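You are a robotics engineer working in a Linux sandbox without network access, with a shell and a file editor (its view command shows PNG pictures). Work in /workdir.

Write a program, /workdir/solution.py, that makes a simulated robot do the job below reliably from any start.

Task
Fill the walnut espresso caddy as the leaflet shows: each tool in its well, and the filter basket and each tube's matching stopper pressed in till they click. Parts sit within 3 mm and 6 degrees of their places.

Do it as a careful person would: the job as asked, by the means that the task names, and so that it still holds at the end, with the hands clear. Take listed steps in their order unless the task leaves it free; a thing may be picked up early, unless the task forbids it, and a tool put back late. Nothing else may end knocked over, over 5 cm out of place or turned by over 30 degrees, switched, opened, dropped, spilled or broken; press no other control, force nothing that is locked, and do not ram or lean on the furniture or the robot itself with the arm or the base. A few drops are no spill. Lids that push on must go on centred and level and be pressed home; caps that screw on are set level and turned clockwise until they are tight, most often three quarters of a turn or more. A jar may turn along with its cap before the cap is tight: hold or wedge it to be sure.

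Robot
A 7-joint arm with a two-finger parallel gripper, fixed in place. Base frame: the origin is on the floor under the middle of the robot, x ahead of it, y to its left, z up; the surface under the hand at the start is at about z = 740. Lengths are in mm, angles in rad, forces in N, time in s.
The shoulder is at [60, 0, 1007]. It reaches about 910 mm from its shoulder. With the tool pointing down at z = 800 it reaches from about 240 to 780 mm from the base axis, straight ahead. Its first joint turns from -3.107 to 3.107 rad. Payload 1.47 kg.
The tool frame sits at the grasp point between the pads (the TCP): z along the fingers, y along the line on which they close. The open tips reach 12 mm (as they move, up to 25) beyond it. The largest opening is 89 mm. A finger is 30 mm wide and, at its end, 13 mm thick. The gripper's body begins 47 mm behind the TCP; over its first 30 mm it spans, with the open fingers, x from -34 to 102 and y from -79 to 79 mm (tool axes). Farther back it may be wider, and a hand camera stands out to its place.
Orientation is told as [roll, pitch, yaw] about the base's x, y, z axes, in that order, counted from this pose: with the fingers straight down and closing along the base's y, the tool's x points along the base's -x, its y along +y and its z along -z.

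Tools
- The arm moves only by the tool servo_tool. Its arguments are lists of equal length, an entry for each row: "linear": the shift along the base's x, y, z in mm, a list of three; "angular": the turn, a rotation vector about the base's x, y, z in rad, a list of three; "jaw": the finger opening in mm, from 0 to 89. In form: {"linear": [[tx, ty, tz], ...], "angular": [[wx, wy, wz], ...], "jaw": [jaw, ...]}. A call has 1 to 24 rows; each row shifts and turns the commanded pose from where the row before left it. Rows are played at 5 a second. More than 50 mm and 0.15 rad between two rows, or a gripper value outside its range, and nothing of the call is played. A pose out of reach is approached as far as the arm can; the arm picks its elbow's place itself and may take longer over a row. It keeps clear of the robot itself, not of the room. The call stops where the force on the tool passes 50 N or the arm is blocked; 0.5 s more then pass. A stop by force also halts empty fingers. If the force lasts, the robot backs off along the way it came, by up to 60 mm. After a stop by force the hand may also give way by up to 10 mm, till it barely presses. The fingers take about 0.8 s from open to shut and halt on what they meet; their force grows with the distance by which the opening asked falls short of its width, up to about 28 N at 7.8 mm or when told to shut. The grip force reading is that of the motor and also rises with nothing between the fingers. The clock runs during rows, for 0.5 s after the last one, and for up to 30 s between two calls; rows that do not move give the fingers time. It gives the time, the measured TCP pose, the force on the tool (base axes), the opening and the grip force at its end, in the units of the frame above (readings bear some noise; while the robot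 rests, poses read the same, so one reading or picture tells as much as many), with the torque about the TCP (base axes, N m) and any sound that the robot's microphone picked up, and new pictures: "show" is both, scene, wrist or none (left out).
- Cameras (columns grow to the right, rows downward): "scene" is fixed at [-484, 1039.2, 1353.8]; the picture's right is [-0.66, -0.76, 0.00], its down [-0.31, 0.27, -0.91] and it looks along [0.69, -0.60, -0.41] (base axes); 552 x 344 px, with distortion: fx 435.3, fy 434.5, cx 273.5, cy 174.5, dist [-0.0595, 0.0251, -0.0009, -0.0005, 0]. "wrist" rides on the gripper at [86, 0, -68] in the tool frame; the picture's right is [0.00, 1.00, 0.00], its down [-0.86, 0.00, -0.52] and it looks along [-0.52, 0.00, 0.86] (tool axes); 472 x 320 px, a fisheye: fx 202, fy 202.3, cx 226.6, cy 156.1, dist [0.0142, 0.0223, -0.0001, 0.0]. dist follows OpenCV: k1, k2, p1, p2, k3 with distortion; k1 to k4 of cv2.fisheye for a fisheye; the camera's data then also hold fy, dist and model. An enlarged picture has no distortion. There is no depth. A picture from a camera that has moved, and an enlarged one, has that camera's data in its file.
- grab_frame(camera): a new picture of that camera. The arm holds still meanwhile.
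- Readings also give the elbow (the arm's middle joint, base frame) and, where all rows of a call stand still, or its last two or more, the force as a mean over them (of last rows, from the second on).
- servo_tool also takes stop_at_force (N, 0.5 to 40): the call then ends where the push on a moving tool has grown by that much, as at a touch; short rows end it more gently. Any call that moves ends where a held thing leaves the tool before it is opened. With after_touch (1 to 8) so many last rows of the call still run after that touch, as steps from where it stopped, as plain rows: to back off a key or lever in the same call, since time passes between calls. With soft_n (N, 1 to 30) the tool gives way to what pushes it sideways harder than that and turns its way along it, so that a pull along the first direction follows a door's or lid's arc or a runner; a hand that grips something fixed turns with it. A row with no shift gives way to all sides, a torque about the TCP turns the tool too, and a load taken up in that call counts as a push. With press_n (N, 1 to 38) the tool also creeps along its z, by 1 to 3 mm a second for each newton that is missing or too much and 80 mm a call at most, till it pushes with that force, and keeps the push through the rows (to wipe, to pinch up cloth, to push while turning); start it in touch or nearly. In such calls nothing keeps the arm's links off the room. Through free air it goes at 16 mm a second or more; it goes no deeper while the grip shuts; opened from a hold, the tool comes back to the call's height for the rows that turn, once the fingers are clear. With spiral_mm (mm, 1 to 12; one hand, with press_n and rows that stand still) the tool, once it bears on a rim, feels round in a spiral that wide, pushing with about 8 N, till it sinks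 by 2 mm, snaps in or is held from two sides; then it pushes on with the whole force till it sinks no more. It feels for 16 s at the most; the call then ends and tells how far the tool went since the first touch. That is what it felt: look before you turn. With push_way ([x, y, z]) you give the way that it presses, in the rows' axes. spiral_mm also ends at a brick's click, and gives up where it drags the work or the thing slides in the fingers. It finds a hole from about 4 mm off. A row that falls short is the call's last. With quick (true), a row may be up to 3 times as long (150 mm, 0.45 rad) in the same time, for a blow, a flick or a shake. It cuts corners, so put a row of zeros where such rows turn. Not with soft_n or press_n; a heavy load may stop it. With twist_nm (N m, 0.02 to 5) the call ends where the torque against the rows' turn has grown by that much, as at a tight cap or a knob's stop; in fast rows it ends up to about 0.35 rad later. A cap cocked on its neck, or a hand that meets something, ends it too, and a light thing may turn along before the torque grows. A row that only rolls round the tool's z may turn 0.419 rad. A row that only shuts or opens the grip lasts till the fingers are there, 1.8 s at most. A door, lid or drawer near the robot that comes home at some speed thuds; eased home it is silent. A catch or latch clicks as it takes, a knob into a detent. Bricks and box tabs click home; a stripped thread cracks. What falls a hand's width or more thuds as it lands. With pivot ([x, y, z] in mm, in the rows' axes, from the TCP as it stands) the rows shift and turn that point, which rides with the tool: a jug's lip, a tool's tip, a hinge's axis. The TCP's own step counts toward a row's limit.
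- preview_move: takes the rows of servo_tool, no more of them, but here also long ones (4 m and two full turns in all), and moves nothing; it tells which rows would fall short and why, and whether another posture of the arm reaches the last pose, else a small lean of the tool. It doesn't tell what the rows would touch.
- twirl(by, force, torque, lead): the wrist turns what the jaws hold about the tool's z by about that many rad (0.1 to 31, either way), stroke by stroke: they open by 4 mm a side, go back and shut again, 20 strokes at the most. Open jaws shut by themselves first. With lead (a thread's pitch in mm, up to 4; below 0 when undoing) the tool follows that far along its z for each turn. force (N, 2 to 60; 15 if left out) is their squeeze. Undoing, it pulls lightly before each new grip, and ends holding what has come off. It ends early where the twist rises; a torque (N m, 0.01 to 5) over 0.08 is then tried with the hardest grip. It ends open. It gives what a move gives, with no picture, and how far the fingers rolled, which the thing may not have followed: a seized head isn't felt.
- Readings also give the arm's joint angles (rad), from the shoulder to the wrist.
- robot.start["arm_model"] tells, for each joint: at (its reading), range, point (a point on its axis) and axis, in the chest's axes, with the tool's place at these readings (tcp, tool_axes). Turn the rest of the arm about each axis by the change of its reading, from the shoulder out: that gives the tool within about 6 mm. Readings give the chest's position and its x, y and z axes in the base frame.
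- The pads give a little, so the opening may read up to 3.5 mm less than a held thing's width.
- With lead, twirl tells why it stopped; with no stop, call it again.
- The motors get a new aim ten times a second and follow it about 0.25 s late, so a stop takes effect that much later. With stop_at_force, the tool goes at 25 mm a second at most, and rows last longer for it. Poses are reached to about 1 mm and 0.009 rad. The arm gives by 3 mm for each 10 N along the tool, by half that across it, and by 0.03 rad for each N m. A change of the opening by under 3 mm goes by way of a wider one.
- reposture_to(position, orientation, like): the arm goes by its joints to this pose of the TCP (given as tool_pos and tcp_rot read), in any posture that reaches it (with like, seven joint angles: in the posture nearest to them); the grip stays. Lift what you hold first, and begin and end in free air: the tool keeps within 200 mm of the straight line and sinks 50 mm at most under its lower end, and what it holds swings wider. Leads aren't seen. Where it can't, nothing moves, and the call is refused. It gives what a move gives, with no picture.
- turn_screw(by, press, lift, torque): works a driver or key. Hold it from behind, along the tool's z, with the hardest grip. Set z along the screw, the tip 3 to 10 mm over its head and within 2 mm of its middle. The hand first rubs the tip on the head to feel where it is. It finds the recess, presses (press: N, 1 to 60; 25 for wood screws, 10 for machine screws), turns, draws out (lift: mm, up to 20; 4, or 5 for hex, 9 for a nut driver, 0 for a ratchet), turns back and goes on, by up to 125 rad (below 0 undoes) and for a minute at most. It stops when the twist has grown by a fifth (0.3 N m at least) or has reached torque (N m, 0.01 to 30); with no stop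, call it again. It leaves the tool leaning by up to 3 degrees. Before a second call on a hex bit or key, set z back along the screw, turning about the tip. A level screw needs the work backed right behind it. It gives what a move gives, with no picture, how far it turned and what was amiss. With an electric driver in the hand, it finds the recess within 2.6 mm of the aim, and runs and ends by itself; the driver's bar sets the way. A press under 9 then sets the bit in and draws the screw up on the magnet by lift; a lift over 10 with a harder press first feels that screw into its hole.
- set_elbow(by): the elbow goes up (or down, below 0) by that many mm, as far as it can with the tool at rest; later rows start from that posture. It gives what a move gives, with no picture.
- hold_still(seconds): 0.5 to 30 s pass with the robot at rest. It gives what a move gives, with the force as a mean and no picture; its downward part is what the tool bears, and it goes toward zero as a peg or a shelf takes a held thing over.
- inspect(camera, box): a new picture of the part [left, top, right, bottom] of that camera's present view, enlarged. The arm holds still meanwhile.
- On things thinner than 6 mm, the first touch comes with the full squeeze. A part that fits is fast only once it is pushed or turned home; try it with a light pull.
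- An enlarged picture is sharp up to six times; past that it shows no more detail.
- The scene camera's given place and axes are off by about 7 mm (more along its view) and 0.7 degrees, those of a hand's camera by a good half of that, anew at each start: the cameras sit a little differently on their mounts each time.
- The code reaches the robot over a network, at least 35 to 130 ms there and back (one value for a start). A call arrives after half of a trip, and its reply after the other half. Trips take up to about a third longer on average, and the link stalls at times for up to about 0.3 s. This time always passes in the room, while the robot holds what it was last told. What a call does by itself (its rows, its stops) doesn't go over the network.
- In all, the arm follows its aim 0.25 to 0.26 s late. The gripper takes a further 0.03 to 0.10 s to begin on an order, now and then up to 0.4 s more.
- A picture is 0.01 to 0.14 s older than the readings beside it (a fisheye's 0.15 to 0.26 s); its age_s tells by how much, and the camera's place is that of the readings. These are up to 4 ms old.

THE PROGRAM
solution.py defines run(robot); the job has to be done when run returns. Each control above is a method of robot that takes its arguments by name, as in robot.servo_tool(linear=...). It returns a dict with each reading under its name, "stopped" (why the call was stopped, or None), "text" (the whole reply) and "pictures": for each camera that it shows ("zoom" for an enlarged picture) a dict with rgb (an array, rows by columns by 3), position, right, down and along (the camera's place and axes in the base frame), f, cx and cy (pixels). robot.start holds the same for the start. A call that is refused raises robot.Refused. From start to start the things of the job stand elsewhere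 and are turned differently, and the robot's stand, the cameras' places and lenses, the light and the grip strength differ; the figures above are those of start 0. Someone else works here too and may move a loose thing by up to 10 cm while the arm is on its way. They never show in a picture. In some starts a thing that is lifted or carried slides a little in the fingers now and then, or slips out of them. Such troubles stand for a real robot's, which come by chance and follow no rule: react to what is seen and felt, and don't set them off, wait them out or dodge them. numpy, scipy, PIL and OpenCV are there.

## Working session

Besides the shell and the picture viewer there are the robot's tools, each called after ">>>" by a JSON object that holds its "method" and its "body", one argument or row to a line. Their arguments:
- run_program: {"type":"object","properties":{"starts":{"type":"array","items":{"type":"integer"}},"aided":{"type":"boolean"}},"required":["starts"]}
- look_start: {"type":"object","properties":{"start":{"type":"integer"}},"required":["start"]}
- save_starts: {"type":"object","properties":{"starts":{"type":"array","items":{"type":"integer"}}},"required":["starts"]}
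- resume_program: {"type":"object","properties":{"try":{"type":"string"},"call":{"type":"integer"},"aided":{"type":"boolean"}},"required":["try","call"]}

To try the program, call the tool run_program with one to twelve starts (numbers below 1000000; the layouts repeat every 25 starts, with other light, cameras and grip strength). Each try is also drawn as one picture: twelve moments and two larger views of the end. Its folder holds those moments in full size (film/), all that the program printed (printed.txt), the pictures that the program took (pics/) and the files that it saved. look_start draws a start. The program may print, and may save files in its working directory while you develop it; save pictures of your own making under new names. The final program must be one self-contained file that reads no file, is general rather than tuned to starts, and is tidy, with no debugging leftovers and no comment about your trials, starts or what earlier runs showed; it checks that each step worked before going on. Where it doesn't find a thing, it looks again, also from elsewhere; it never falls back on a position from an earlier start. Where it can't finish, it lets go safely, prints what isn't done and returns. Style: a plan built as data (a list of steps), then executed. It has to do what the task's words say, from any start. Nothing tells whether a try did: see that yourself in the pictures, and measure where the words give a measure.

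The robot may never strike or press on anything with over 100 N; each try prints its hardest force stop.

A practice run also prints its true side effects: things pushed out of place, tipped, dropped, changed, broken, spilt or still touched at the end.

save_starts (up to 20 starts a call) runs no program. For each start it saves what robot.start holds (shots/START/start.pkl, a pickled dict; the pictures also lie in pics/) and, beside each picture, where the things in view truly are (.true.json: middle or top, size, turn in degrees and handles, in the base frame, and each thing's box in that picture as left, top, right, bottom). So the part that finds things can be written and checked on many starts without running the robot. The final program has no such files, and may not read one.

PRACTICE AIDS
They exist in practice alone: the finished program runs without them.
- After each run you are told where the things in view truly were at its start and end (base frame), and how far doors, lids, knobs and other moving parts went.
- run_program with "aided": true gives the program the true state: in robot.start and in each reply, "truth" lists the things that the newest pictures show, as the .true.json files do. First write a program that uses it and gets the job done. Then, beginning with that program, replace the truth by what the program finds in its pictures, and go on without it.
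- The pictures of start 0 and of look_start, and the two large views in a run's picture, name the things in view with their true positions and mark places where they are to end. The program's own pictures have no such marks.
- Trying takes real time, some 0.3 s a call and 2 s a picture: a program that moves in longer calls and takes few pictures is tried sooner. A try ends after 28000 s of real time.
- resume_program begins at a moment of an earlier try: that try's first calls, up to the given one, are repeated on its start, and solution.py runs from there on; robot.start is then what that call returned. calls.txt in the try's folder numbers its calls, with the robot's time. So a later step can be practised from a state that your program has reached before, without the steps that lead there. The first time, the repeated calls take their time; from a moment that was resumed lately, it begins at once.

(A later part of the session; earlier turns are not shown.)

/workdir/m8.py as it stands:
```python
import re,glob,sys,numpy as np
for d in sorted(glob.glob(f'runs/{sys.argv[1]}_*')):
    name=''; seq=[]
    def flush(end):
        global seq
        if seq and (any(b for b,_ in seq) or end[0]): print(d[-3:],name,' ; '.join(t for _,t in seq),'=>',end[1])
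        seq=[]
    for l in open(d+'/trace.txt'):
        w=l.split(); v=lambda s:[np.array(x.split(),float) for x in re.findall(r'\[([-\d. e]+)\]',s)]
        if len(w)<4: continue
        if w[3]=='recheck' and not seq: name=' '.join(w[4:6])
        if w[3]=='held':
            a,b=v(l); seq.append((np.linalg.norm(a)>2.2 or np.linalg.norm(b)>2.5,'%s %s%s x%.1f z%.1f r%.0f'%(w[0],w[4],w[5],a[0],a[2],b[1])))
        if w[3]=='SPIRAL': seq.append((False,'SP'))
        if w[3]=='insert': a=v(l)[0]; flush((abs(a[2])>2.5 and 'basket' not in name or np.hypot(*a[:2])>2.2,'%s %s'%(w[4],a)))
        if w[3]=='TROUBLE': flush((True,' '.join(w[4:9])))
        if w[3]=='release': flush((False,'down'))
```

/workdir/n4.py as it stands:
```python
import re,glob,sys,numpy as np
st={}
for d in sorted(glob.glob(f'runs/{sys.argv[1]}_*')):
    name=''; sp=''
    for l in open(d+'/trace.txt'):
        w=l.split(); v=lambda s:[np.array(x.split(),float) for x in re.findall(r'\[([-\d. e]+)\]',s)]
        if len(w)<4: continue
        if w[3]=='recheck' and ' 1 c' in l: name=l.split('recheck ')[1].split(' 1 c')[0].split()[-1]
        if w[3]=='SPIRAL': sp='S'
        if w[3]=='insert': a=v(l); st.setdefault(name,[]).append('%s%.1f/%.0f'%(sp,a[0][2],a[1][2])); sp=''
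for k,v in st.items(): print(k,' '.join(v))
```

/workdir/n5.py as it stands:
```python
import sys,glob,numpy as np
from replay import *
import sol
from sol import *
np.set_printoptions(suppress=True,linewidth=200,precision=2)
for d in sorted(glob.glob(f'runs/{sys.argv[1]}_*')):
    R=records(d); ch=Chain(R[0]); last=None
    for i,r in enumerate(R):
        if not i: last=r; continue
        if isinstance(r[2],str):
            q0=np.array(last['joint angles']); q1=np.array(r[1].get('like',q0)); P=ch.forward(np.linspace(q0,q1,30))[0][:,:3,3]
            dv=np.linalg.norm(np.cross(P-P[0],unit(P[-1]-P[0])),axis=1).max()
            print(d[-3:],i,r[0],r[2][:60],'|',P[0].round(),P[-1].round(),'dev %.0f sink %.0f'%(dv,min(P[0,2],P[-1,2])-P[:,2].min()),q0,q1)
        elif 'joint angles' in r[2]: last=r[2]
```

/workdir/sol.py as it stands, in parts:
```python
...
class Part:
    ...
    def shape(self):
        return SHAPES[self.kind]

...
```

>>> {"method": "run_program", "body": {
  "starts": [200,204,205,210,211,214,215,217,221,222,223,224],
  "aided": true
}}

```text
start 200: the program ran to its end; ended at 1236 s after 695 calls; force stops 0; side effects: none; picture: runs/014_start200/film.png
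truly, at the start (base frame, mm): yellow bean tube middle [172.0, 447.0, 794.0], turned -52.0 degrees; red bean tube middle [595.0, 197.0, 794.0], turned -5.0 degrees; teal bean tube middle [660.0, 347.0, 752.0], turned 134.0 degrees; basket brush middle [554.0, 278.0, 806.0], turned -45.0 degrees; black dosing cup middle [226.0, 339.0, 781.0], turned 5.0 degrees; shot glass middle [266.0, 531.0, 780.0], turned 178.0 degrees; shot glass middle [554.0, -88.0, 780.0], turned 137.0 degrees; coffee tamper middle [75.0, 457.0, 782.0], turned 102.0 degrees; copper coffee leveller middle [357.0, 434.0, 769.0], turned -33.0 degrees; portafilter middle [712.0, 72.0, 766.0], turned -179.0 degrees; yellow tube stopper middle [160.0, 553.0, 750.0], turned 159.0 degrees; red tube stopper middle [249.0, 610.0, 750.0], turned -23.0 degrees; teal tube stopper middle [460.0, 428.0, 762.0], turned 50.0 degrees; filter basket middle [554.0, 2.0, 765.0], turned -45.0 degrees; walnut espresso caddy middle [397.0, 199.0, 774.0], turned -45.0 degrees; espresso caddy board middle [440.0, 243.0, 756.0], turned -45.0 degrees
truly, at the end (base frame, mm): yellow bean tube middle [390.0, 269.0, 800.0], turned 67.0 degrees; red bean tube middle [333.0, 327.0, 800.0], turned 138.0 degrees; teal bean tube middle [361.0, 298.0, 800.0], turned -108.0 degrees; basket brush middle [413.0, 240.0, 812.0], turned 48.0 degrees; black dosing cup middle [445.0, 206.0, 791.0], turned -102.0 degrees; shot glass middle [520.0, 133.0, 794.0], turned 43.0 degrees; shot glass middle [485.0, 168.0, 794.0], turned 71.0 degrees; coffee tamper middle [284.0, 262.0, 807.0], turned -32.0 degrees; copper coffee leveller middle [333.0, 213.0, 787.0], turned -3.0 degrees; portafilter middle [418.0, 129.0, 789.0], turned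 -45.0 degrees; yellow tube stopper middle [390.0, 269.0, 845.0], turned -19.0 degrees; red tube stopper middle [333.0, 327.0, 845.0], turned 45.0 degrees; teal tube stopper middle [361.0, 298.0, 845.0], turned 152.0 degrees; filter basket middle [455.0, 91.0, 792.0], turned -38.0 degrees; walnut espresso caddy middle [397.0, 199.0, 774.0], turned -45.0 degrees; espresso caddy board middle [441.0, 243.0, 756.0], turned -45.0 degrees
The caddy is filled.

start 204: the program ran to its end; ended at 1238 s after 714 calls; force stops 0; side effects: none; picture: runs/014_start204/film.png
truly, at the start (base frame, mm): yellow bean tube middle [577.0, 317.0, 794.0], turned 19.0 degrees; red bean tube middle [515.0, 477.0, 752.0], turned 136.0 degrees; teal bean tube middle [671.0, 277.0, 782.0], turned -160.0 degrees; basket brush middle [624.0, 207.0, 806.0], turned -45.0 degrees; black dosing cup middle [440.0, 368.0, 781.0], turned 46.0 degrees; shot glass middle [386.0, 468.0, 780.0], turned -140.0 degrees; shot glass middle [795.0, 33.0, 780.0], turned 62.0 degrees; coffee tamper middle [263.0, 219.0, 789.0], turned -117.0 degrees; copper coffee leveller middle [353.0, 547.0, 769.0], turned -36.0 degrees; portafilter middle [718.0, -20.0, 769.0], turned -45.0 degrees; yellow tube stopper middle [505.0, 399.0, 762.0], turned 143.0 degrees; red tube stopper middle [264.0, 491.0, 750.0], turned -65.0 degrees; teal tube stopper middle [271.0, 430.0, 762.0], turned -177.0 degrees; filter basket middle [653.0, -93.0, 765.0], turned -68.0 degrees; walnut espresso caddy middle [468.0, 128.0, 774.0], turned -45.0 degrees; espresso caddy board middle [511.0, 172.0, 756.0], turned -45.0 degrees
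truly, at the end (base frame, mm): yellow bean tube middle [460.0, 199.0, 800.0], turned 124.0 degrees; red bean tube middle [404.0, 256.0, 800.0], turned -17.0 degrees; teal bean tube middle [432.0, 228.0, 800.0], turned -63.0 degrees; basket brush middle [484.0, 169.0, 812.0], turned -144.0 degrees; black dosing cup middle [516.0, 136.0, 791.0], turned 34.0 degrees; shot glass middle [590.0, 62.0, 794.0], turned 119.0 degrees; shot glass middle [556.0, 97.0, 794.0], turned 15.0 degrees; coffee tamper middle [356.0, 190.0, 807.0], turned -124.0 degrees; copper coffee leveller middle [404.0, 143.0, 787.0], turned -33.0 degrees; portafilter middle [488.0, 58.0, 789.0], turned -46.0 degrees; yellow tube stopper middle [460.0, 199.0, 845.0], turned -123.0 degrees; red tube stopper middle [404.0, 256.0, 845.0], turned -66.0 degrees; teal tube stopper middle [432.0, 228.0, 845.0], turned 2.0 degrees; filter basket middle [526.0, 20.0, 792.0], turned -28.0 degrees; walnut espresso caddy middle [468.0, 128.0, 774.0], turned -45.0 degrees; espresso caddy board middle [511.0, 172.0, 756.0], turned -45.0 degrees
The caddy is filled.

start 205: the program ran to its end; ended at 1229 s after 722 calls; force stops 0; side effects: none; picture: runs/014_start205/film.png
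truly, at the start (base frame, mm): yellow bean tube middle [420.0, -478.0, 794.0], turned 85.0 degrees; red bean tube middle [365.0, -79.0, 794.0], turned -178.0 degrees; teal bean tube middle [495.0, -270.0, 794.0], turned -164.0 degrees; basket brush middle [538.0, -345.0, 806.0], turned -90.0 degrees; black dosing cup middle [256.0, 29.0, 776.0], turned 113.0 degrees; shot glass middle [505.0, 115.0, 768.0], turned -131.0 degrees; shot glass middle [548.0, -468.0, 780.0], turned -135.0 degrees; coffee tamper middle [452.0, 20.0, 789.0], turned 140.0 degrees; copper coffee leveller middle [261.0, -83.0, 766.0], turned -91.0 degrees; portafilter middle [409.0, -603.0, 766.0], turned -90.0 degrees; yellow tube stopper middle [604.0, -93.0, 753.0], turned 99.0 degrees; red tube stopper middle [381.0, 7.0, 762.0], turned 126.0 degrees; teal tube stopper middle [375.0, 101.0, 752.0], turned 170.0 degrees; filter basket middle [310.0, -622.0, 765.0], turned -61.0 degrees; walnut espresso caddy middle [371.0, -290.0, 774.0], turned -90.0 degrees; espresso caddy board middle [433.0, -290.0, 756.0], turned -90.0 degrees
truly, at the end (base frame, mm): yellow bean tube middle [416.0, -235.0, 800.0], turned -82.0 degrees; red bean tube middle [416.0, -155.0, 800.0], turned -37.0 degrees; teal bean tube middle [416.0, -196.0, 800.0], turned -59.0 degrees; basket brush middle [411.0, -273.0, 812.0], turned 144.0 degrees; black dosing cup middle [411.0, -320.0, 791.0], turned 129.0 degrees; shot glass middle [411.0, -424.0, 794.0], turned -142.0 degrees; shot glass middle [411.0, -375.0, 794.0], turned 81.0 degrees; coffee tamper middle [337.0, -165.0, 807.0], turned 11.0 degrees; copper coffee leveller middle [335.0, -234.0, 787.0], turned -3.0 degrees; portafilter middle [336.0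, -355.0, 789.0], turned -90.0 degrees; yellow tube stopper middle [416.0, -235.0, 845.0], turned -167.0 degrees; red tube stopper middle [416.0, -155.0, 845.0], turned -139.0 degrees; teal tube stopper middle [416.0, -196.0, 845.0], turned 160.0 degrees; filter basket middle [336.0, -408.0, 792.0], turned -110.0 degrees; walnut espresso caddy middle [371.0, -290.0, 774.0], turned -90.0 degrees; espresso caddy board middle [433.0, -290.0, 756.0], turned -90.0 degrees
The caddy is filled.

start 210: the program ran to its end; ended at 1412 s after 829 calls; force stops 0; side effects: none; picture: runs/014_start210/film.png
truly, at the start (base frame, mm): yellow bean tube middle [262.0, 378.0, 794.0], turned -28.0 degrees; red bean tube middle [327.0, 580.0, 794.0], turned -141.0 degrees; teal bean tube middle [715.0, 220.0, 794.0], turned 144.0 degrees; basket brush middle [660.0, 313.0, 806.0], turned -45.0 degrees; black dosing cup middle [315.0, 489.0, 781.0], turned -145.0 degrees; shot glass middle [371.0, 634.0, 780.0], turned 82.0 degrees; shot glass middle [739.0, 354.0, 768.0], turned 17.0 degrees; coffee tamper middle [578.0, 464.0, 789.0], turned 47.0 degrees; copper coffee leveller middle [176.0, 466.0, 765.0], turned -77.0 degrees; portafilter middle [806.0, 123.0, 766.0], turned -162.0 degrees; yellow tube stopper middle [477.0, 530.0, 762.0], turned -78.0 degrees; red tube stopper middle [318.0, 393.0, 762.0], turned -143.0 degrees; teal tube stopper middle [237.0, 542.0, 750.0], turned 22.0 degrees; filter basket middle [636.0, 24.0, 765.0], turned 56.0 degrees; walnut espresso caddy middle [503.0, 234.0, 774.0], turned -45.0 degrees; espresso caddy board middle [547.0, 278.0, 756.0], turned -45.0 degrees
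truly, at the end (base frame, mm): yellow bean tube middle [496.0, 304.0, 800.0], turned -45.0 degrees; red bean tube middle [440.0, 361.0, 800.0], turned -110.0 degrees; teal bean tube middle [468.0, 333.0, 800.0], turned -52.0 degrees; basket brush middle [519.0, 275.0, 812.0], turned -47.0 degrees; black dosing cup middle [552.0, 242.0, 791.0], turned -147.0 degrees; shot glass middle [625.0, 167.0, 794.0], turned 30.0 degrees; shot glass middle [775.0, 313.0, 761.0], turned 28.0 degrees; coffee tamper middle [391.0, 298.0, 807.0], turned 159.0 degrees; copper coffee leveller middle [439.0, 249.0, 787.0], turned -122.0 degrees; portafilter middle [524.0, 164.0, 789.0], turned -46.0 degrees; yellow tube stopper middle [496.0, 304.0, 845.0], turned 105.0 degrees; red tube stopper middle [440.0, 361.0, 845.0], turned -141.0 degrees; teal tube stopper middle [468.0, 333.0, 845.0], turned -173.0 degrees; filter basket middle [562.0, 126.0, 792.0], turned -25.0 degrees; walnut espresso caddy middle [503.0, 234.0, 774.0], turned -45.0 degrees; espresso caddy board middle [547.0, 278.0, 756.0], turned -45.0 degrees
inner glass: it slipped out of the fingers
inner glass: the hand cannot get at it
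inner glass: the hand cannot get at it
inner glass: the hand cannot get at it
inner glass: the hand cannot get at it
inner glass: the hand cannot get at it
inner glass: the hand cannot get at it
inner glass: the hand cannot get at it
seat inner glass: it could not be seated
tamper: stopped in row 1: the held thing left the tool; the commanded pose is now the measured one
inner glass: the hand cannot get at it
inner glass: the hand cannot get at it
inner glass: the hand cannot get at it
inner glass: the hand cannot get at it
inner glass: the hand cannot get at it
inner glass: the hand cannot get at it
inner glass: the hand cannot get at it
inner glass: the hand cannot get at it
seat inner glass: it could not be seated
Not done: seat inner glass.

start 211: the program ran to its end; ended at 1131 s after 666 calls; force stops 0; side effects: none; picture: runs/014_start211/film.png
truly, at the start (base frame, mm): yellow bean tube middle [226.0, 346.0, 782.0], turned -108.0 degrees; red bean tube middle [690.0, 246.0, 794.0], turned -125.0 degrees; teal bean tube middle [321.0, 248.0, 782.0], turned 172.0 degrees; basket brush middle [624.0, 349.0, 806.0], turned -45.0 degrees; black dosing cup middle [297.0, 677.0, 769.0], turned -73.0 degrees; shot glass middle [295.0, 425.0, 780.0], turned -45.0 degrees; shot glass middle [742.0, 298.0, 780.0], turned -97.0 degrees; coffee tamper middle [443.0, 596.0, 789.0], turned 174.0 degrees; copper coffee leveller middle [211.0, 500.0, 769.0], turned 0.0 degrees; portafilter middle [763.0, 92.0, 766.0], turned -22.0 degrees; yellow tube stopper middle [409.0, 516.0, 762.0], turned 171.0 degrees; red tube stopper middle [521.0, 499.0, 762.0], turned -165.0 degrees; teal tube stopper middle [313.0, 531.0, 762.0], turned 161.0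 degrees; filter basket middle [678.0, 6.0, 765.0], turned -55.0 degrees
truly, at the end (base frame, mm): yellow bean tube middle [461.0, 340.0, 800.0], turned -31.0 degrees; red bean tube middle [403.0, 397.0, 800.0], turned -16.0 degrees; teal bean tube middle [432.0, 369.0, 800.0], turned -97.0 degrees; basket brush middle [484.0, 310.0, 812.0], turned 26.0 degrees; black dosing cup middle [517.0, 277.0, 791.0], turned -27.0 degrees; shot glass middle [590.0, 203.0, 794.0], turned 162.0 degrees; shot glass middle [555.0, 238.0, 794.0], turned -21.0 degrees; coffee tamper middle [355.0, 333.0, 807.0], turned 58.0 degrees; copper coffee leveller middle [404.0, 284.0, 787.0], turned 18.0 degrees; portafilter middle [489.0, 199.0, 789.0], turned -46.0 degrees; yellow tube stopper middle [461.0, 340.0, 845.0], turned 100.0 degrees; red tube stopper middle [403.0, 397.0, 845.0], turned -75.0 degrees; teal tube stopper middle [432.0, 369.0, 845.0], turned -108.0 degrees; filter basket middle [526.0, 161.0, 792.0], turned 86.0 degrees; walnut espresso caddy middle [468.0, 270.0, 774.0], turned -45.0 degrees; espresso caddy board middle [511.0, 313.0, 756.0], turned -45.0 degrees
The caddy is filled.

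start 214: the program ran to its end; ended at 1237 s after 726 calls; force stops 0; side effects: none; picture: runs/014_start214/film.png
truly, at the start (base frame, mm): yellow bean tube middle [615.0, -256.0, 782.0], turned 116.0 degrees; red bean tube middle [590.0, -26.0, 794.0], turned -22.0 degrees; teal bean tube middle [650.0, -182.0, 753.0], turned 91.0 degrees; basket brush middle [538.0, -195.0, 806.0], turned -90.0 degrees; black dosing cup middle [470.0, 192.0, 781.0], turned 52.0 degrees; shot glass middle [276.0, 237.0, 780.0], turned 91.0 degrees; shot glass middle [366.0, -479.0, 780.0], turned 115.0 degrees; coffee tamper middle [578.0, 51.0, 789.0], turned 177.0 degrees; copper coffee leveller middle [361.0, 212.0, 769.0], turned -157.0 degrees; portafilter middle [512.0, -467.0, 766.0], turned -4.0 degrees; yellow tube stopper middle [586.0, 156.0, 762.0], turned -60.0 degrees; red tube stopper middle [389.0, 283.0, 750.0], turned 110.0 degrees; teal tube stopper middle [532.0, 277.0, 750.0], turned -103.0 degrees; filter basket middle [306.0, -356.0, 765.0], turned 34.0 degrees; walnut espresso caddy middle [371.0, -140.0, 774.0], turned -90.0 degrees; espresso caddy board middle [433.0, -140.0, 756.0], turned -90.0 degrees
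truly, at the end (base frame, mm): yellow bean tube middle [416.0, -85.0, 800.0], turned -165.0 degrees; red bean tube middle [416.0, -5.0, 800.0], turned -16.0 degrees; teal bean tube middle [416.0, -45.0, 800.0], turned -176.0 degrees; basket brush middle [411.0, -124.0, 812.0], turned -70.0 degrees; black dosing cup middle [411.0, -169.0, 791.0], turned -140.0 degrees; shot glass middle [411.0, -274.0, 794.0], turned 82.0 degrees; shot glass middle [411.0, -225.0, 794.0], turned -156.0 degrees; coffee tamper middle [336.0, -17.0, 807.0], turned -159.0 degrees; copper coffee leveller middle [336.0, -84.0, 787.0], turned -24.0 degrees; portafilter middle [337.0, -205.0, 789.0], turned -91.0 degrees; yellow tube stopper middle [416.0, -85.0, 845.0], turned 103.0 degrees; red tube stopper middle [416.0, -5.0, 845.0], turned 164.0 degrees; teal tube stopper middle [416.0, -45.0, 845.0], turned -92.0 degrees; filter basket middle [336.0, -258.0, 792.0], turned -15.0 degrees; walnut espresso caddy middle [371.0, -140.0, 774.0], turned -90.0 degrees; espresso caddy board middle [433.0, -140.0, 756.0], turned -90.0 degrees
The caddy is filled.

start 215: the program ran to its end; ended at 1213 s after 709 calls; force stops 0; side effects: none; picture: runs/014_start215/film.png
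truly, at the start (base frame, mm): yellow bean tube middle [488.0, 376.0, 794.0], turned -79.0 degrees; red bean tube middle [387.0, 291.0, 794.0], turned -94.0 degrees; teal bean tube middle [721.0, 180.0, 794.0], turned 19.0 degrees; basket brush middle [660.0, 172.0, 806.0], turned -45.0 degrees; black dosing cup middle [239.0, 250.0, 781.0], turned 136.0 degrees; shot glass middle [455.0, 442.0, 780.0], turned 84.0 degrees; shot glass middle [831.0, 38.0, 780.0], turned 174.0 degrees; coffee tamper middle [369.0, 536.0, 782.0], turned -31.0 degrees; copper coffee leveller middle [182.0, 351.0, 763.0], turned -25.0 degrees; portafilter middle [768.0, -152.0, 766.0], turned -104.0 degrees; yellow tube stopper middle [434.0, 325.0, 762.0], turned -131.0 degrees; red tube stopper middle [371.0, 424.0, 762.0], turned -13.0 degrees; teal tube stopper middle [649.0, 250.0, 762.0], turned 101.0 degrees; filter basket middle [606.0, -105.0, 765.0], turned -134.0 degrees
truly, at the end (base frame, mm): yellow bean tube middle [496.0, 163.0, 800.0], turned 43.0 degrees; red bean tube middle [439.0, 219.0, 800.0], turned 41.0 degrees; teal bean tube middle [467.0, 192.0, 800.0], turned 157.0 degrees; basket brush middle [519.0, 133.0, 812.0], turned -107.0 degrees; black dosing cup middle [552.0, 100.0, 791.0], turned -75.0 degrees; shot glass middle [591.0, 61.0, 794.0], turned 11.0 degrees; shot glass middle [625.0, 26.0, 794.0], turned -49.0 degrees; coffee tamper middle [391.0, 156.0, 807.0], turned 103.0 degrees; copper coffee leveller middle [438.0, 108.0, 787.0], turned 109.0 degrees; portafilter middle [524.0, 23.0, 789.0], turned -45.0 degrees; yellow tube stopper middle [496.0, 163.0, 845.0], turned 35.0 degrees; red tube stopper middle [439.0, 219.0, 845.0], turned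 118.0 degrees; teal tube stopper middle [467.0, 192.0, 845.0], turned -157.0 degrees; filter basket middle [561.0, -15.0, 792.0], turned -11.0 degrees; walnut espresso caddy middle [503.0, 93.0, 774.0], turned -45.0 degrees; espresso caddy board middle [547.0, 137.0, 756.0], turned -45.0 degrees
yellow stopper: the fingers did not shut on it
The caddy is filled.

start 217: the program ran to its end; ended at 1322 s after 739 calls; force stops 0; side effects: none; picture: runs/014_start217/film.png
truly, at the start (base frame, mm): yellow bean tube middle [499.0, 431.0, 782.0], turned 165.0 degrees; red bean tube middle [460.0, 285.0, 794.0], turned -81.0 degrees; teal bean tube middle [579.0, 22.0, 794.0], turned 28.0 degrees; basket brush middle [589.0, 243.0, 806.0], turned -45.0 degrees; black dosing cup middle [251.0, 418.0, 781.0], turned 57.0 degrees; shot glass middle [127.0, 434.0, 773.0], turned 92.0 degrees; shot glass middle [725.0, 149.0, 780.0], turned 140.0 degrees; coffee tamper middle [392.0, 607.0, 760.0], turned 172.0 degrees; copper coffee leveller middle [173.0, 313.0, 769.0], turned -161.0 degrees; portafilter middle [634.0, -103.0, 766.0], turned -168.0 degrees; yellow tube stopper middle [349.0, 393.0, 762.0], turned -82.0 degrees; red tube stopper middle [303.0, 483.0, 762.0], turned -89.0 degrees; teal tube stopper middle [251.0, 507.0, 762.0], turned 137.0 degrees; filter basket middle [621.0, 191.0, 765.0], turned 27.0 degrees; walnut espresso caddy middle [432.0, 164.0, 774.0], turned -45.0 degrees; espresso caddy board middle [476.0, 207.0, 756.0], turned -45.0 degrees
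truly, at the end (base frame, mm): yellow bean tube middle [425.0, 234.0, 800.0], turned 33.0 degrees; red bean tube middle [368.0, 291.0, 800.0], turned -6.0 degrees; teal bean tube middle [396.0, 262.0, 800.0], turned 145.0 degrees; basket brush middle [448.0, 204.0, 812.0], turned 49.0 degrees; black dosing cup middle [481.0, 171.0, 791.0], turned 162.0 degrees; shot glass middle [520.0, 132.0, 794.0], turned -88.0 degrees; shot glass middle [555.0, 98.0, 794.0], turned 64.0 degrees; coffee tamper middle [321.0, 227.0, 807.0], turned -76.0 degrees; copper coffee leveller middle [368.0, 178.0, 787.0], turned -172.0 degrees; portafilter middle [453.0, 94.0, 789.0], turned -45.0 degrees; yellow tube stopper middle [425.0, 234.0, 845.0], turned 93.0 degrees; red tube stopper middle [368.0, 291.0, 845.0], turned 58.0 degrees; teal tube stopper middle [396.0, 262.0, 845.0], turned 180.0 degrees; filter basket middle [491.0, 56.0, 792.0], turned 130.0 degrees; walnut espresso caddy middle [432.0, 164.0, 774.0], turned -45.0 degrees; espresso caddy board middle [476.0, 207.0, 756.0], turned -45.0 degrees
The caddy is filled.

start 221: the program ran to its end; ended at 1243 s after 704 calls; force stops 0; side effects: none; picture: runs/014_start221/film.png
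truly, at the start (base frame, mm): yellow bean tube middle [436.0, 436.0, 794.0], turned 146.0 degrees; red bean tube middle [641.0, 268.0, 794.0], turned 128.0 degrees; teal bean tube middle [325.0, 508.0, 794.0], turned -131.0 degrees; basket brush middle [554.0, 349.0, 806.0], turned -45.0 degrees; black dosing cup middle [185.0, 529.0, 781.0], turned 138.0 degrees; shot glass middle [472.0, 598.0, 761.0], turned 140.0 degrees; shot glass middle [643.0, 373.0, 768.0], turned -171.0 degrees; coffee tamper middle [174.0, 416.0, 789.0], turned 21.0 degrees; copper coffee leveller middle [102.0, 554.0, 757.0], turned -57.0 degrees; portafilter middle [701.0, 114.0, 766.0], turned 170.0 degrees; yellow tube stopper middle [187.0, 311.0, 750.0], turned 34.0 degrees; red tube stopper middle [260.0, 413.0, 762.0], turned -151.0 degrees; teal tube stopper middle [480.0, 366.0, 762.0], turned 164.0 degrees; filter basket middle [575.0, 52.0, 765.0], turned -75.0 degrees; walnut espresso caddy middle [397.0, 270.0, 774.0], turned -45.0 degrees; espresso caddy board middle [440.0, 313.0, 756.0], turned -45.0 degrees
truly, at the end (base frame, mm): yellow bean tube middle [389.0, 341.0, 800.0], turned 102.0 degrees; red bean tube middle [333.0, 396.0, 800.0], turned 167.0 degrees; teal bean tube middle [361.0, 369.0, 800.0], turned -128.0 degrees; basket brush middle [413.0, 310.0, 812.0], turned 136.0 degrees; black dosing cup middle [445.0, 278.0, 791.0], turned -71.0 degrees; shot glass middle [485.0, 238.0, 794.0], turned -111.0 degrees; shot glass middle [519.0, 203.0, 794.0], turned 97.0 degrees; coffee tamper middle [285.0, 332.0, 807.0], turned -159.0 degrees; copper coffee leveller middle [332.0, 284.0, 787.0], turned -88.0 degrees; portafilter middle [418.0, 199.0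, 789.0], turned -45.0 degrees; yellow tube stopper middle [389.0, 341.0, 845.0], turned 124.0 degrees; red tube stopper middle [333.0, 396.0, 845.0], turned 22.0 degrees; teal tube stopper middle [361.0, 369.0, 845.0], turned -79.0 degrees; filter basket middle [455.0, 161.0, 792.0], turned 67.0 degrees; walnut espresso caddy middle [397.0, 270.0, 774.0], turned -45.0 degrees; espresso caddy board middle [440.0, 313.0, 756.0], turned -45.0 degrees
The caddy is filled.

start 222: the program ran to its end; ended at 1256 s after 715 calls; force stops 0; side effects: none; picture: runs/014_start222/film.png
truly, at the start (base frame, mm): yellow bean tube middle [372.0, 351.0, 794.0], turned 172.0 degrees; red bean tube middle [489.0, 258.0, 794.0], turned 116.0 degrees; teal bean tube middle [641.0, 255.0, 794.0], turned 42.0 degrees; basket brush middle [624.0, 207.0, 806.0], turned -45.0 degrees; black dosing cup middle [313.0, 543.0, 775.0], turned 28.0 degrees; shot glass middle [272.0, 453.0, 780.0], turned 89.0 degrees; shot glass middle [650.0, 128.0, 780.0], turned 58.0 degrees; coffee tamper middle [101.0, 402.0, 760.0], turned -91.0 degrees; copper coffee leveller middle [396.0, 440.0, 769.0], turned -5.0 degrees; portafilter middle [786.0, -13.0, 766.0], turned -100.0 degrees; yellow tube stopper middle [515.0, 390.0, 762.0], turned 12.0 degrees; red tube stopper middle [322.0, 327.0, 762.0], turned -47.0 degrees; teal tube stopper middle [194.0, 247.0, 752.0], turned -36.0 degrees; filter basket middle [629.0, -146.0, 765.0], turned 90.0 degrees; walnut espresso caddy middle [468.0, 128.0, 774.0], turned -45.0 degrees
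truly, at the end (base frame, mm): yellow bean tube middle [460.0, 199.0, 800.0], turned -7.0 degrees; red bean tube middle [404.0, 256.0, 800.0], turned -105.0 degrees; teal bean tube middle [433.0, 227.0, 800.0], turned 121.0 degrees; basket brush middle [484.0, 169.0, 812.0], turned -179.0 degrees; black dosing cup middle [516.0, 136.0, 791.0], turned -167.0 degrees; shot glass middle [590.0, 62.0, 794.0], turned 67.0 degrees; shot glass middle [555.0, 97.0, 794.0], turned -44.0 degrees; coffee tamper middle [355.0, 191.0, 807.0], turned 90.0 degrees; copper coffee leveller middle [404.0, 143.0, 787.0], turned 120.0 degrees; portafilter middle [488.0, 58.0, 789.0], turned -46.0 degrees; yellow tube stopper middle [460.0, 199.0, 845.0], turned 66.0 degrees; red tube stopper middle [404.0, 256.0, 845.0], turned 167.0 degrees; teal tube stopper middle [433.0, 227.0, 845.0], turned -143.0 degrees; filter basket middle [526.0, 20.0, 792.0], turned 126.0 degrees; walnut espresso caddy middle [468.0, 128.0, 774.0], turned -45.0 degrees; espresso caddy board middle [511.0, 172.0, 756.0], turned -45.0 degrees
leveller: it slipped out of the fingers
The caddy is filled.

start 223: the program ran to its end; ended at 1173 s after 683 calls; force stops 0; side effects: none; picture: runs/014_start223/film.png
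truly, at the start (base frame, mm): yellow bean tube middle [351.0, 593.0, 782.0], turned 5.0 degrees; red bean tube middle [504.0, 334.0, 794.0], turned 103.0 degrees; teal bean tube middle [700.0, 164.0, 794.0], turned 82.0 degrees; basket brush middle [660.0, 243.0, 806.0], turned -45.0 degrees; black dosing cup middle [547.0, 455.0, 777.0], turned -129.0 degrees; shot glass middle [181.0, 316.0, 774.0], turned -149.0 degrees; shot glass middle [844.0, 37.0, 780.0], turned -36.0 degrees; coffee tamper middle [291.0, 265.0, 789.0], turned -124.0 degrees; copper coffee leveller middle [346.0, 330.0, 769.0], turned -110.0 degrees; portafilter middle [753.0, 15.0, 769.0], turned -45.0 degrees; yellow tube stopper middle [224.0, 470.0, 750.0], turned -77.0 degrees; red tube stopper middle [402.0, 427.0, 762.0], turned -15.0 degrees; teal tube stopper middle [250.0, 346.0, 762.0], turned 169.0 degrees; filter basket middle [661.0, -18.0, 765.0], turned -26.0 degrees; walnut espresso caddy middle [503.0, 164.0, 774.0], turned -45.0 degrees; espresso caddy board middle [547.0, 207.0, 756.0], turned -45.0 degrees
truly, at the end (base frame, mm): yellow bean tube middle [496.0, 233.0, 800.0], turned 36.0 degrees; red bean tube middle [439.0, 291.0, 800.0], turned 148.0 degrees; teal bean tube middle [467.0, 263.0, 800.0], turned -160.0 degrees; basket brush middle [519.0, 203.0, 812.0], turned -106.0 degrees; black dosing cup middle [552.0, 171.0, 791.0], turned 67.0 degrees; shot glass middle [626.0, 97.0, 794.0], turned 110.0 degrees; shot glass middle [592.0, 131.0, 794.0], turned 97.0 degrees; coffee tamper middle [391.0, 226.0, 807.0], turned 154.0 degrees; copper coffee leveller middle [438.0, 179.0, 787.0], turned 172.0 degrees; portafilter middle [523.0, 93.0, 789.0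], turned -44.0 degrees; yellow tube stopper middle [496.0, 233.0, 845.0], turned 107.0 degrees; red tube stopper middle [439.0, 291.0, 845.0], turned 162.0 degrees; teal tube stopper middle [467.0, 263.0, 845.0], turned 125.0 degrees; filter basket middle [561.0, 56.0, 792.0], turned 7.0 degrees; walnut espresso caddy middle [503.0, 163.0, 774.0], turned -45.0 degrees; espresso caddy board middle [547.0, 207.0, 756.0], turned -45.0 degrees
cup: it is no longer where it was
The caddy is filled.

start 224: the program ran to its end; ended at 1863 s after 1005 calls; force stops 0; side effects: none; picture: runs/014_start224/film.png
truly, at the start (base frame, mm): yellow bean tube middle [422.0, 574.0, 794.0], turned 26.0 degrees; red bean tube middle [269.0, 632.0, 794.0], turned -111.0 degrees; teal bean tube middle [497.0, 547.0, 794.0], turned 113.0 degrees; basket brush middle [589.0, 384.0, 806.0], turned -45.0 degrees; black dosing cup middle [160.0, 610.0, 774.0], turned 31.0 degrees; shot glass middle [316.0, 593.0, 780.0], turned 137.0 degrees; shot glass middle [712.0, 261.0, 780.0], turned -147.0 degrees; coffee tamper middle [235.0, 488.0, 789.0], turned 41.0 degrees; copper coffee leveller middle [291.0, 737.0, 763.0], turned -180.0 degrees; portafilter middle [716.0, 136.0, 768.0], turned -38.0 degrees; yellow tube stopper middle [299.0, 261.0, 753.0], turned 136.0 degrees; red tube stopper middle [372.0, 710.0, 753.0], turned 155.0 degrees; teal tube stopper middle [262.0, 558.0, 762.0], turned -5.0 degrees; filter basket middle [616.0, 57.0, 765.0], turned 87.0 degrees; walnut espresso caddy middle [432.0, 305.0, 774.0], turned -45.0 degrees; espresso caddy board middle [476.0, 349.0, 756.0], turned -45.0 degrees
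truly, at the end (base frame, mm): yellow bean tube middle [425.0, 375.0, 800.0], turned -64.0 degrees; red bean tube middle [369.0, 432.0, 800.0], turned 100.0 degrees; teal bean tube middle [397.0, 404.0, 800.0], turned -20.0 degrees; basket brush middle [143.0, 503.0, 759.0], turned -90.0 degrees; black dosing cup middle [481.0, 312.0, 791.0], turned -151.0 degrees; shot glass middle [555.0, 239.0, 794.0], turned -41.0 degrees; shot glass middle [520.0, 274.0, 794.0], turned 139.0 degrees; coffee tamper middle [320.0, 368.0, 807.0], turned -19.0 degrees; copper coffee leveller middle [368.0, 319.0, 787.0], turned -51.0 degrees; portafilter middle [453.0, 235.0, 789.0], turned -45.0 degrees; yellow tube stopper middle [425.0, 375.0, 845.0], turned 1.0 degrees; red tube stopper middle [369.0, 432.0, 845.0], turned -45.0 degrees; teal tube stopper middle [397.0, 404.0, 845.0], turned 84.0 degrees; filter basket middle [491.0, 197.0, 792.0], turned 92.0 degrees; walnut espresso caddy middle [432.0, 305.0, 774.0], turned -45.0 degrees; espresso caddy board middle [476.0, 349.0, 756.0], turned -45.0 degrees
brush: stopped in row 4: the force on the tool changed by as much as was asked; the commanded pose now lies on the row's line, as far along as the tool got
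brush: the hand cannot get at it
brush: the hand cannot get at it
brush: there is no place to take it to
brush: there is no place to take it to
brush: the hand cannot get at it
brush: the hand cannot get at it
brush: there is no place to take it to
seat brush: it could not be seated
brush: the hand cannot get at it
brush: there is no place to take it to
brush: there is no place to take it to
brush: there is no place to take it to
brush: there is no place to take it to
brush: there is no place to take it to
brush: the hand cannot get at it
brush: there is no place to take it to
seat brush: it could not be seated
Not done: seat brush.
```

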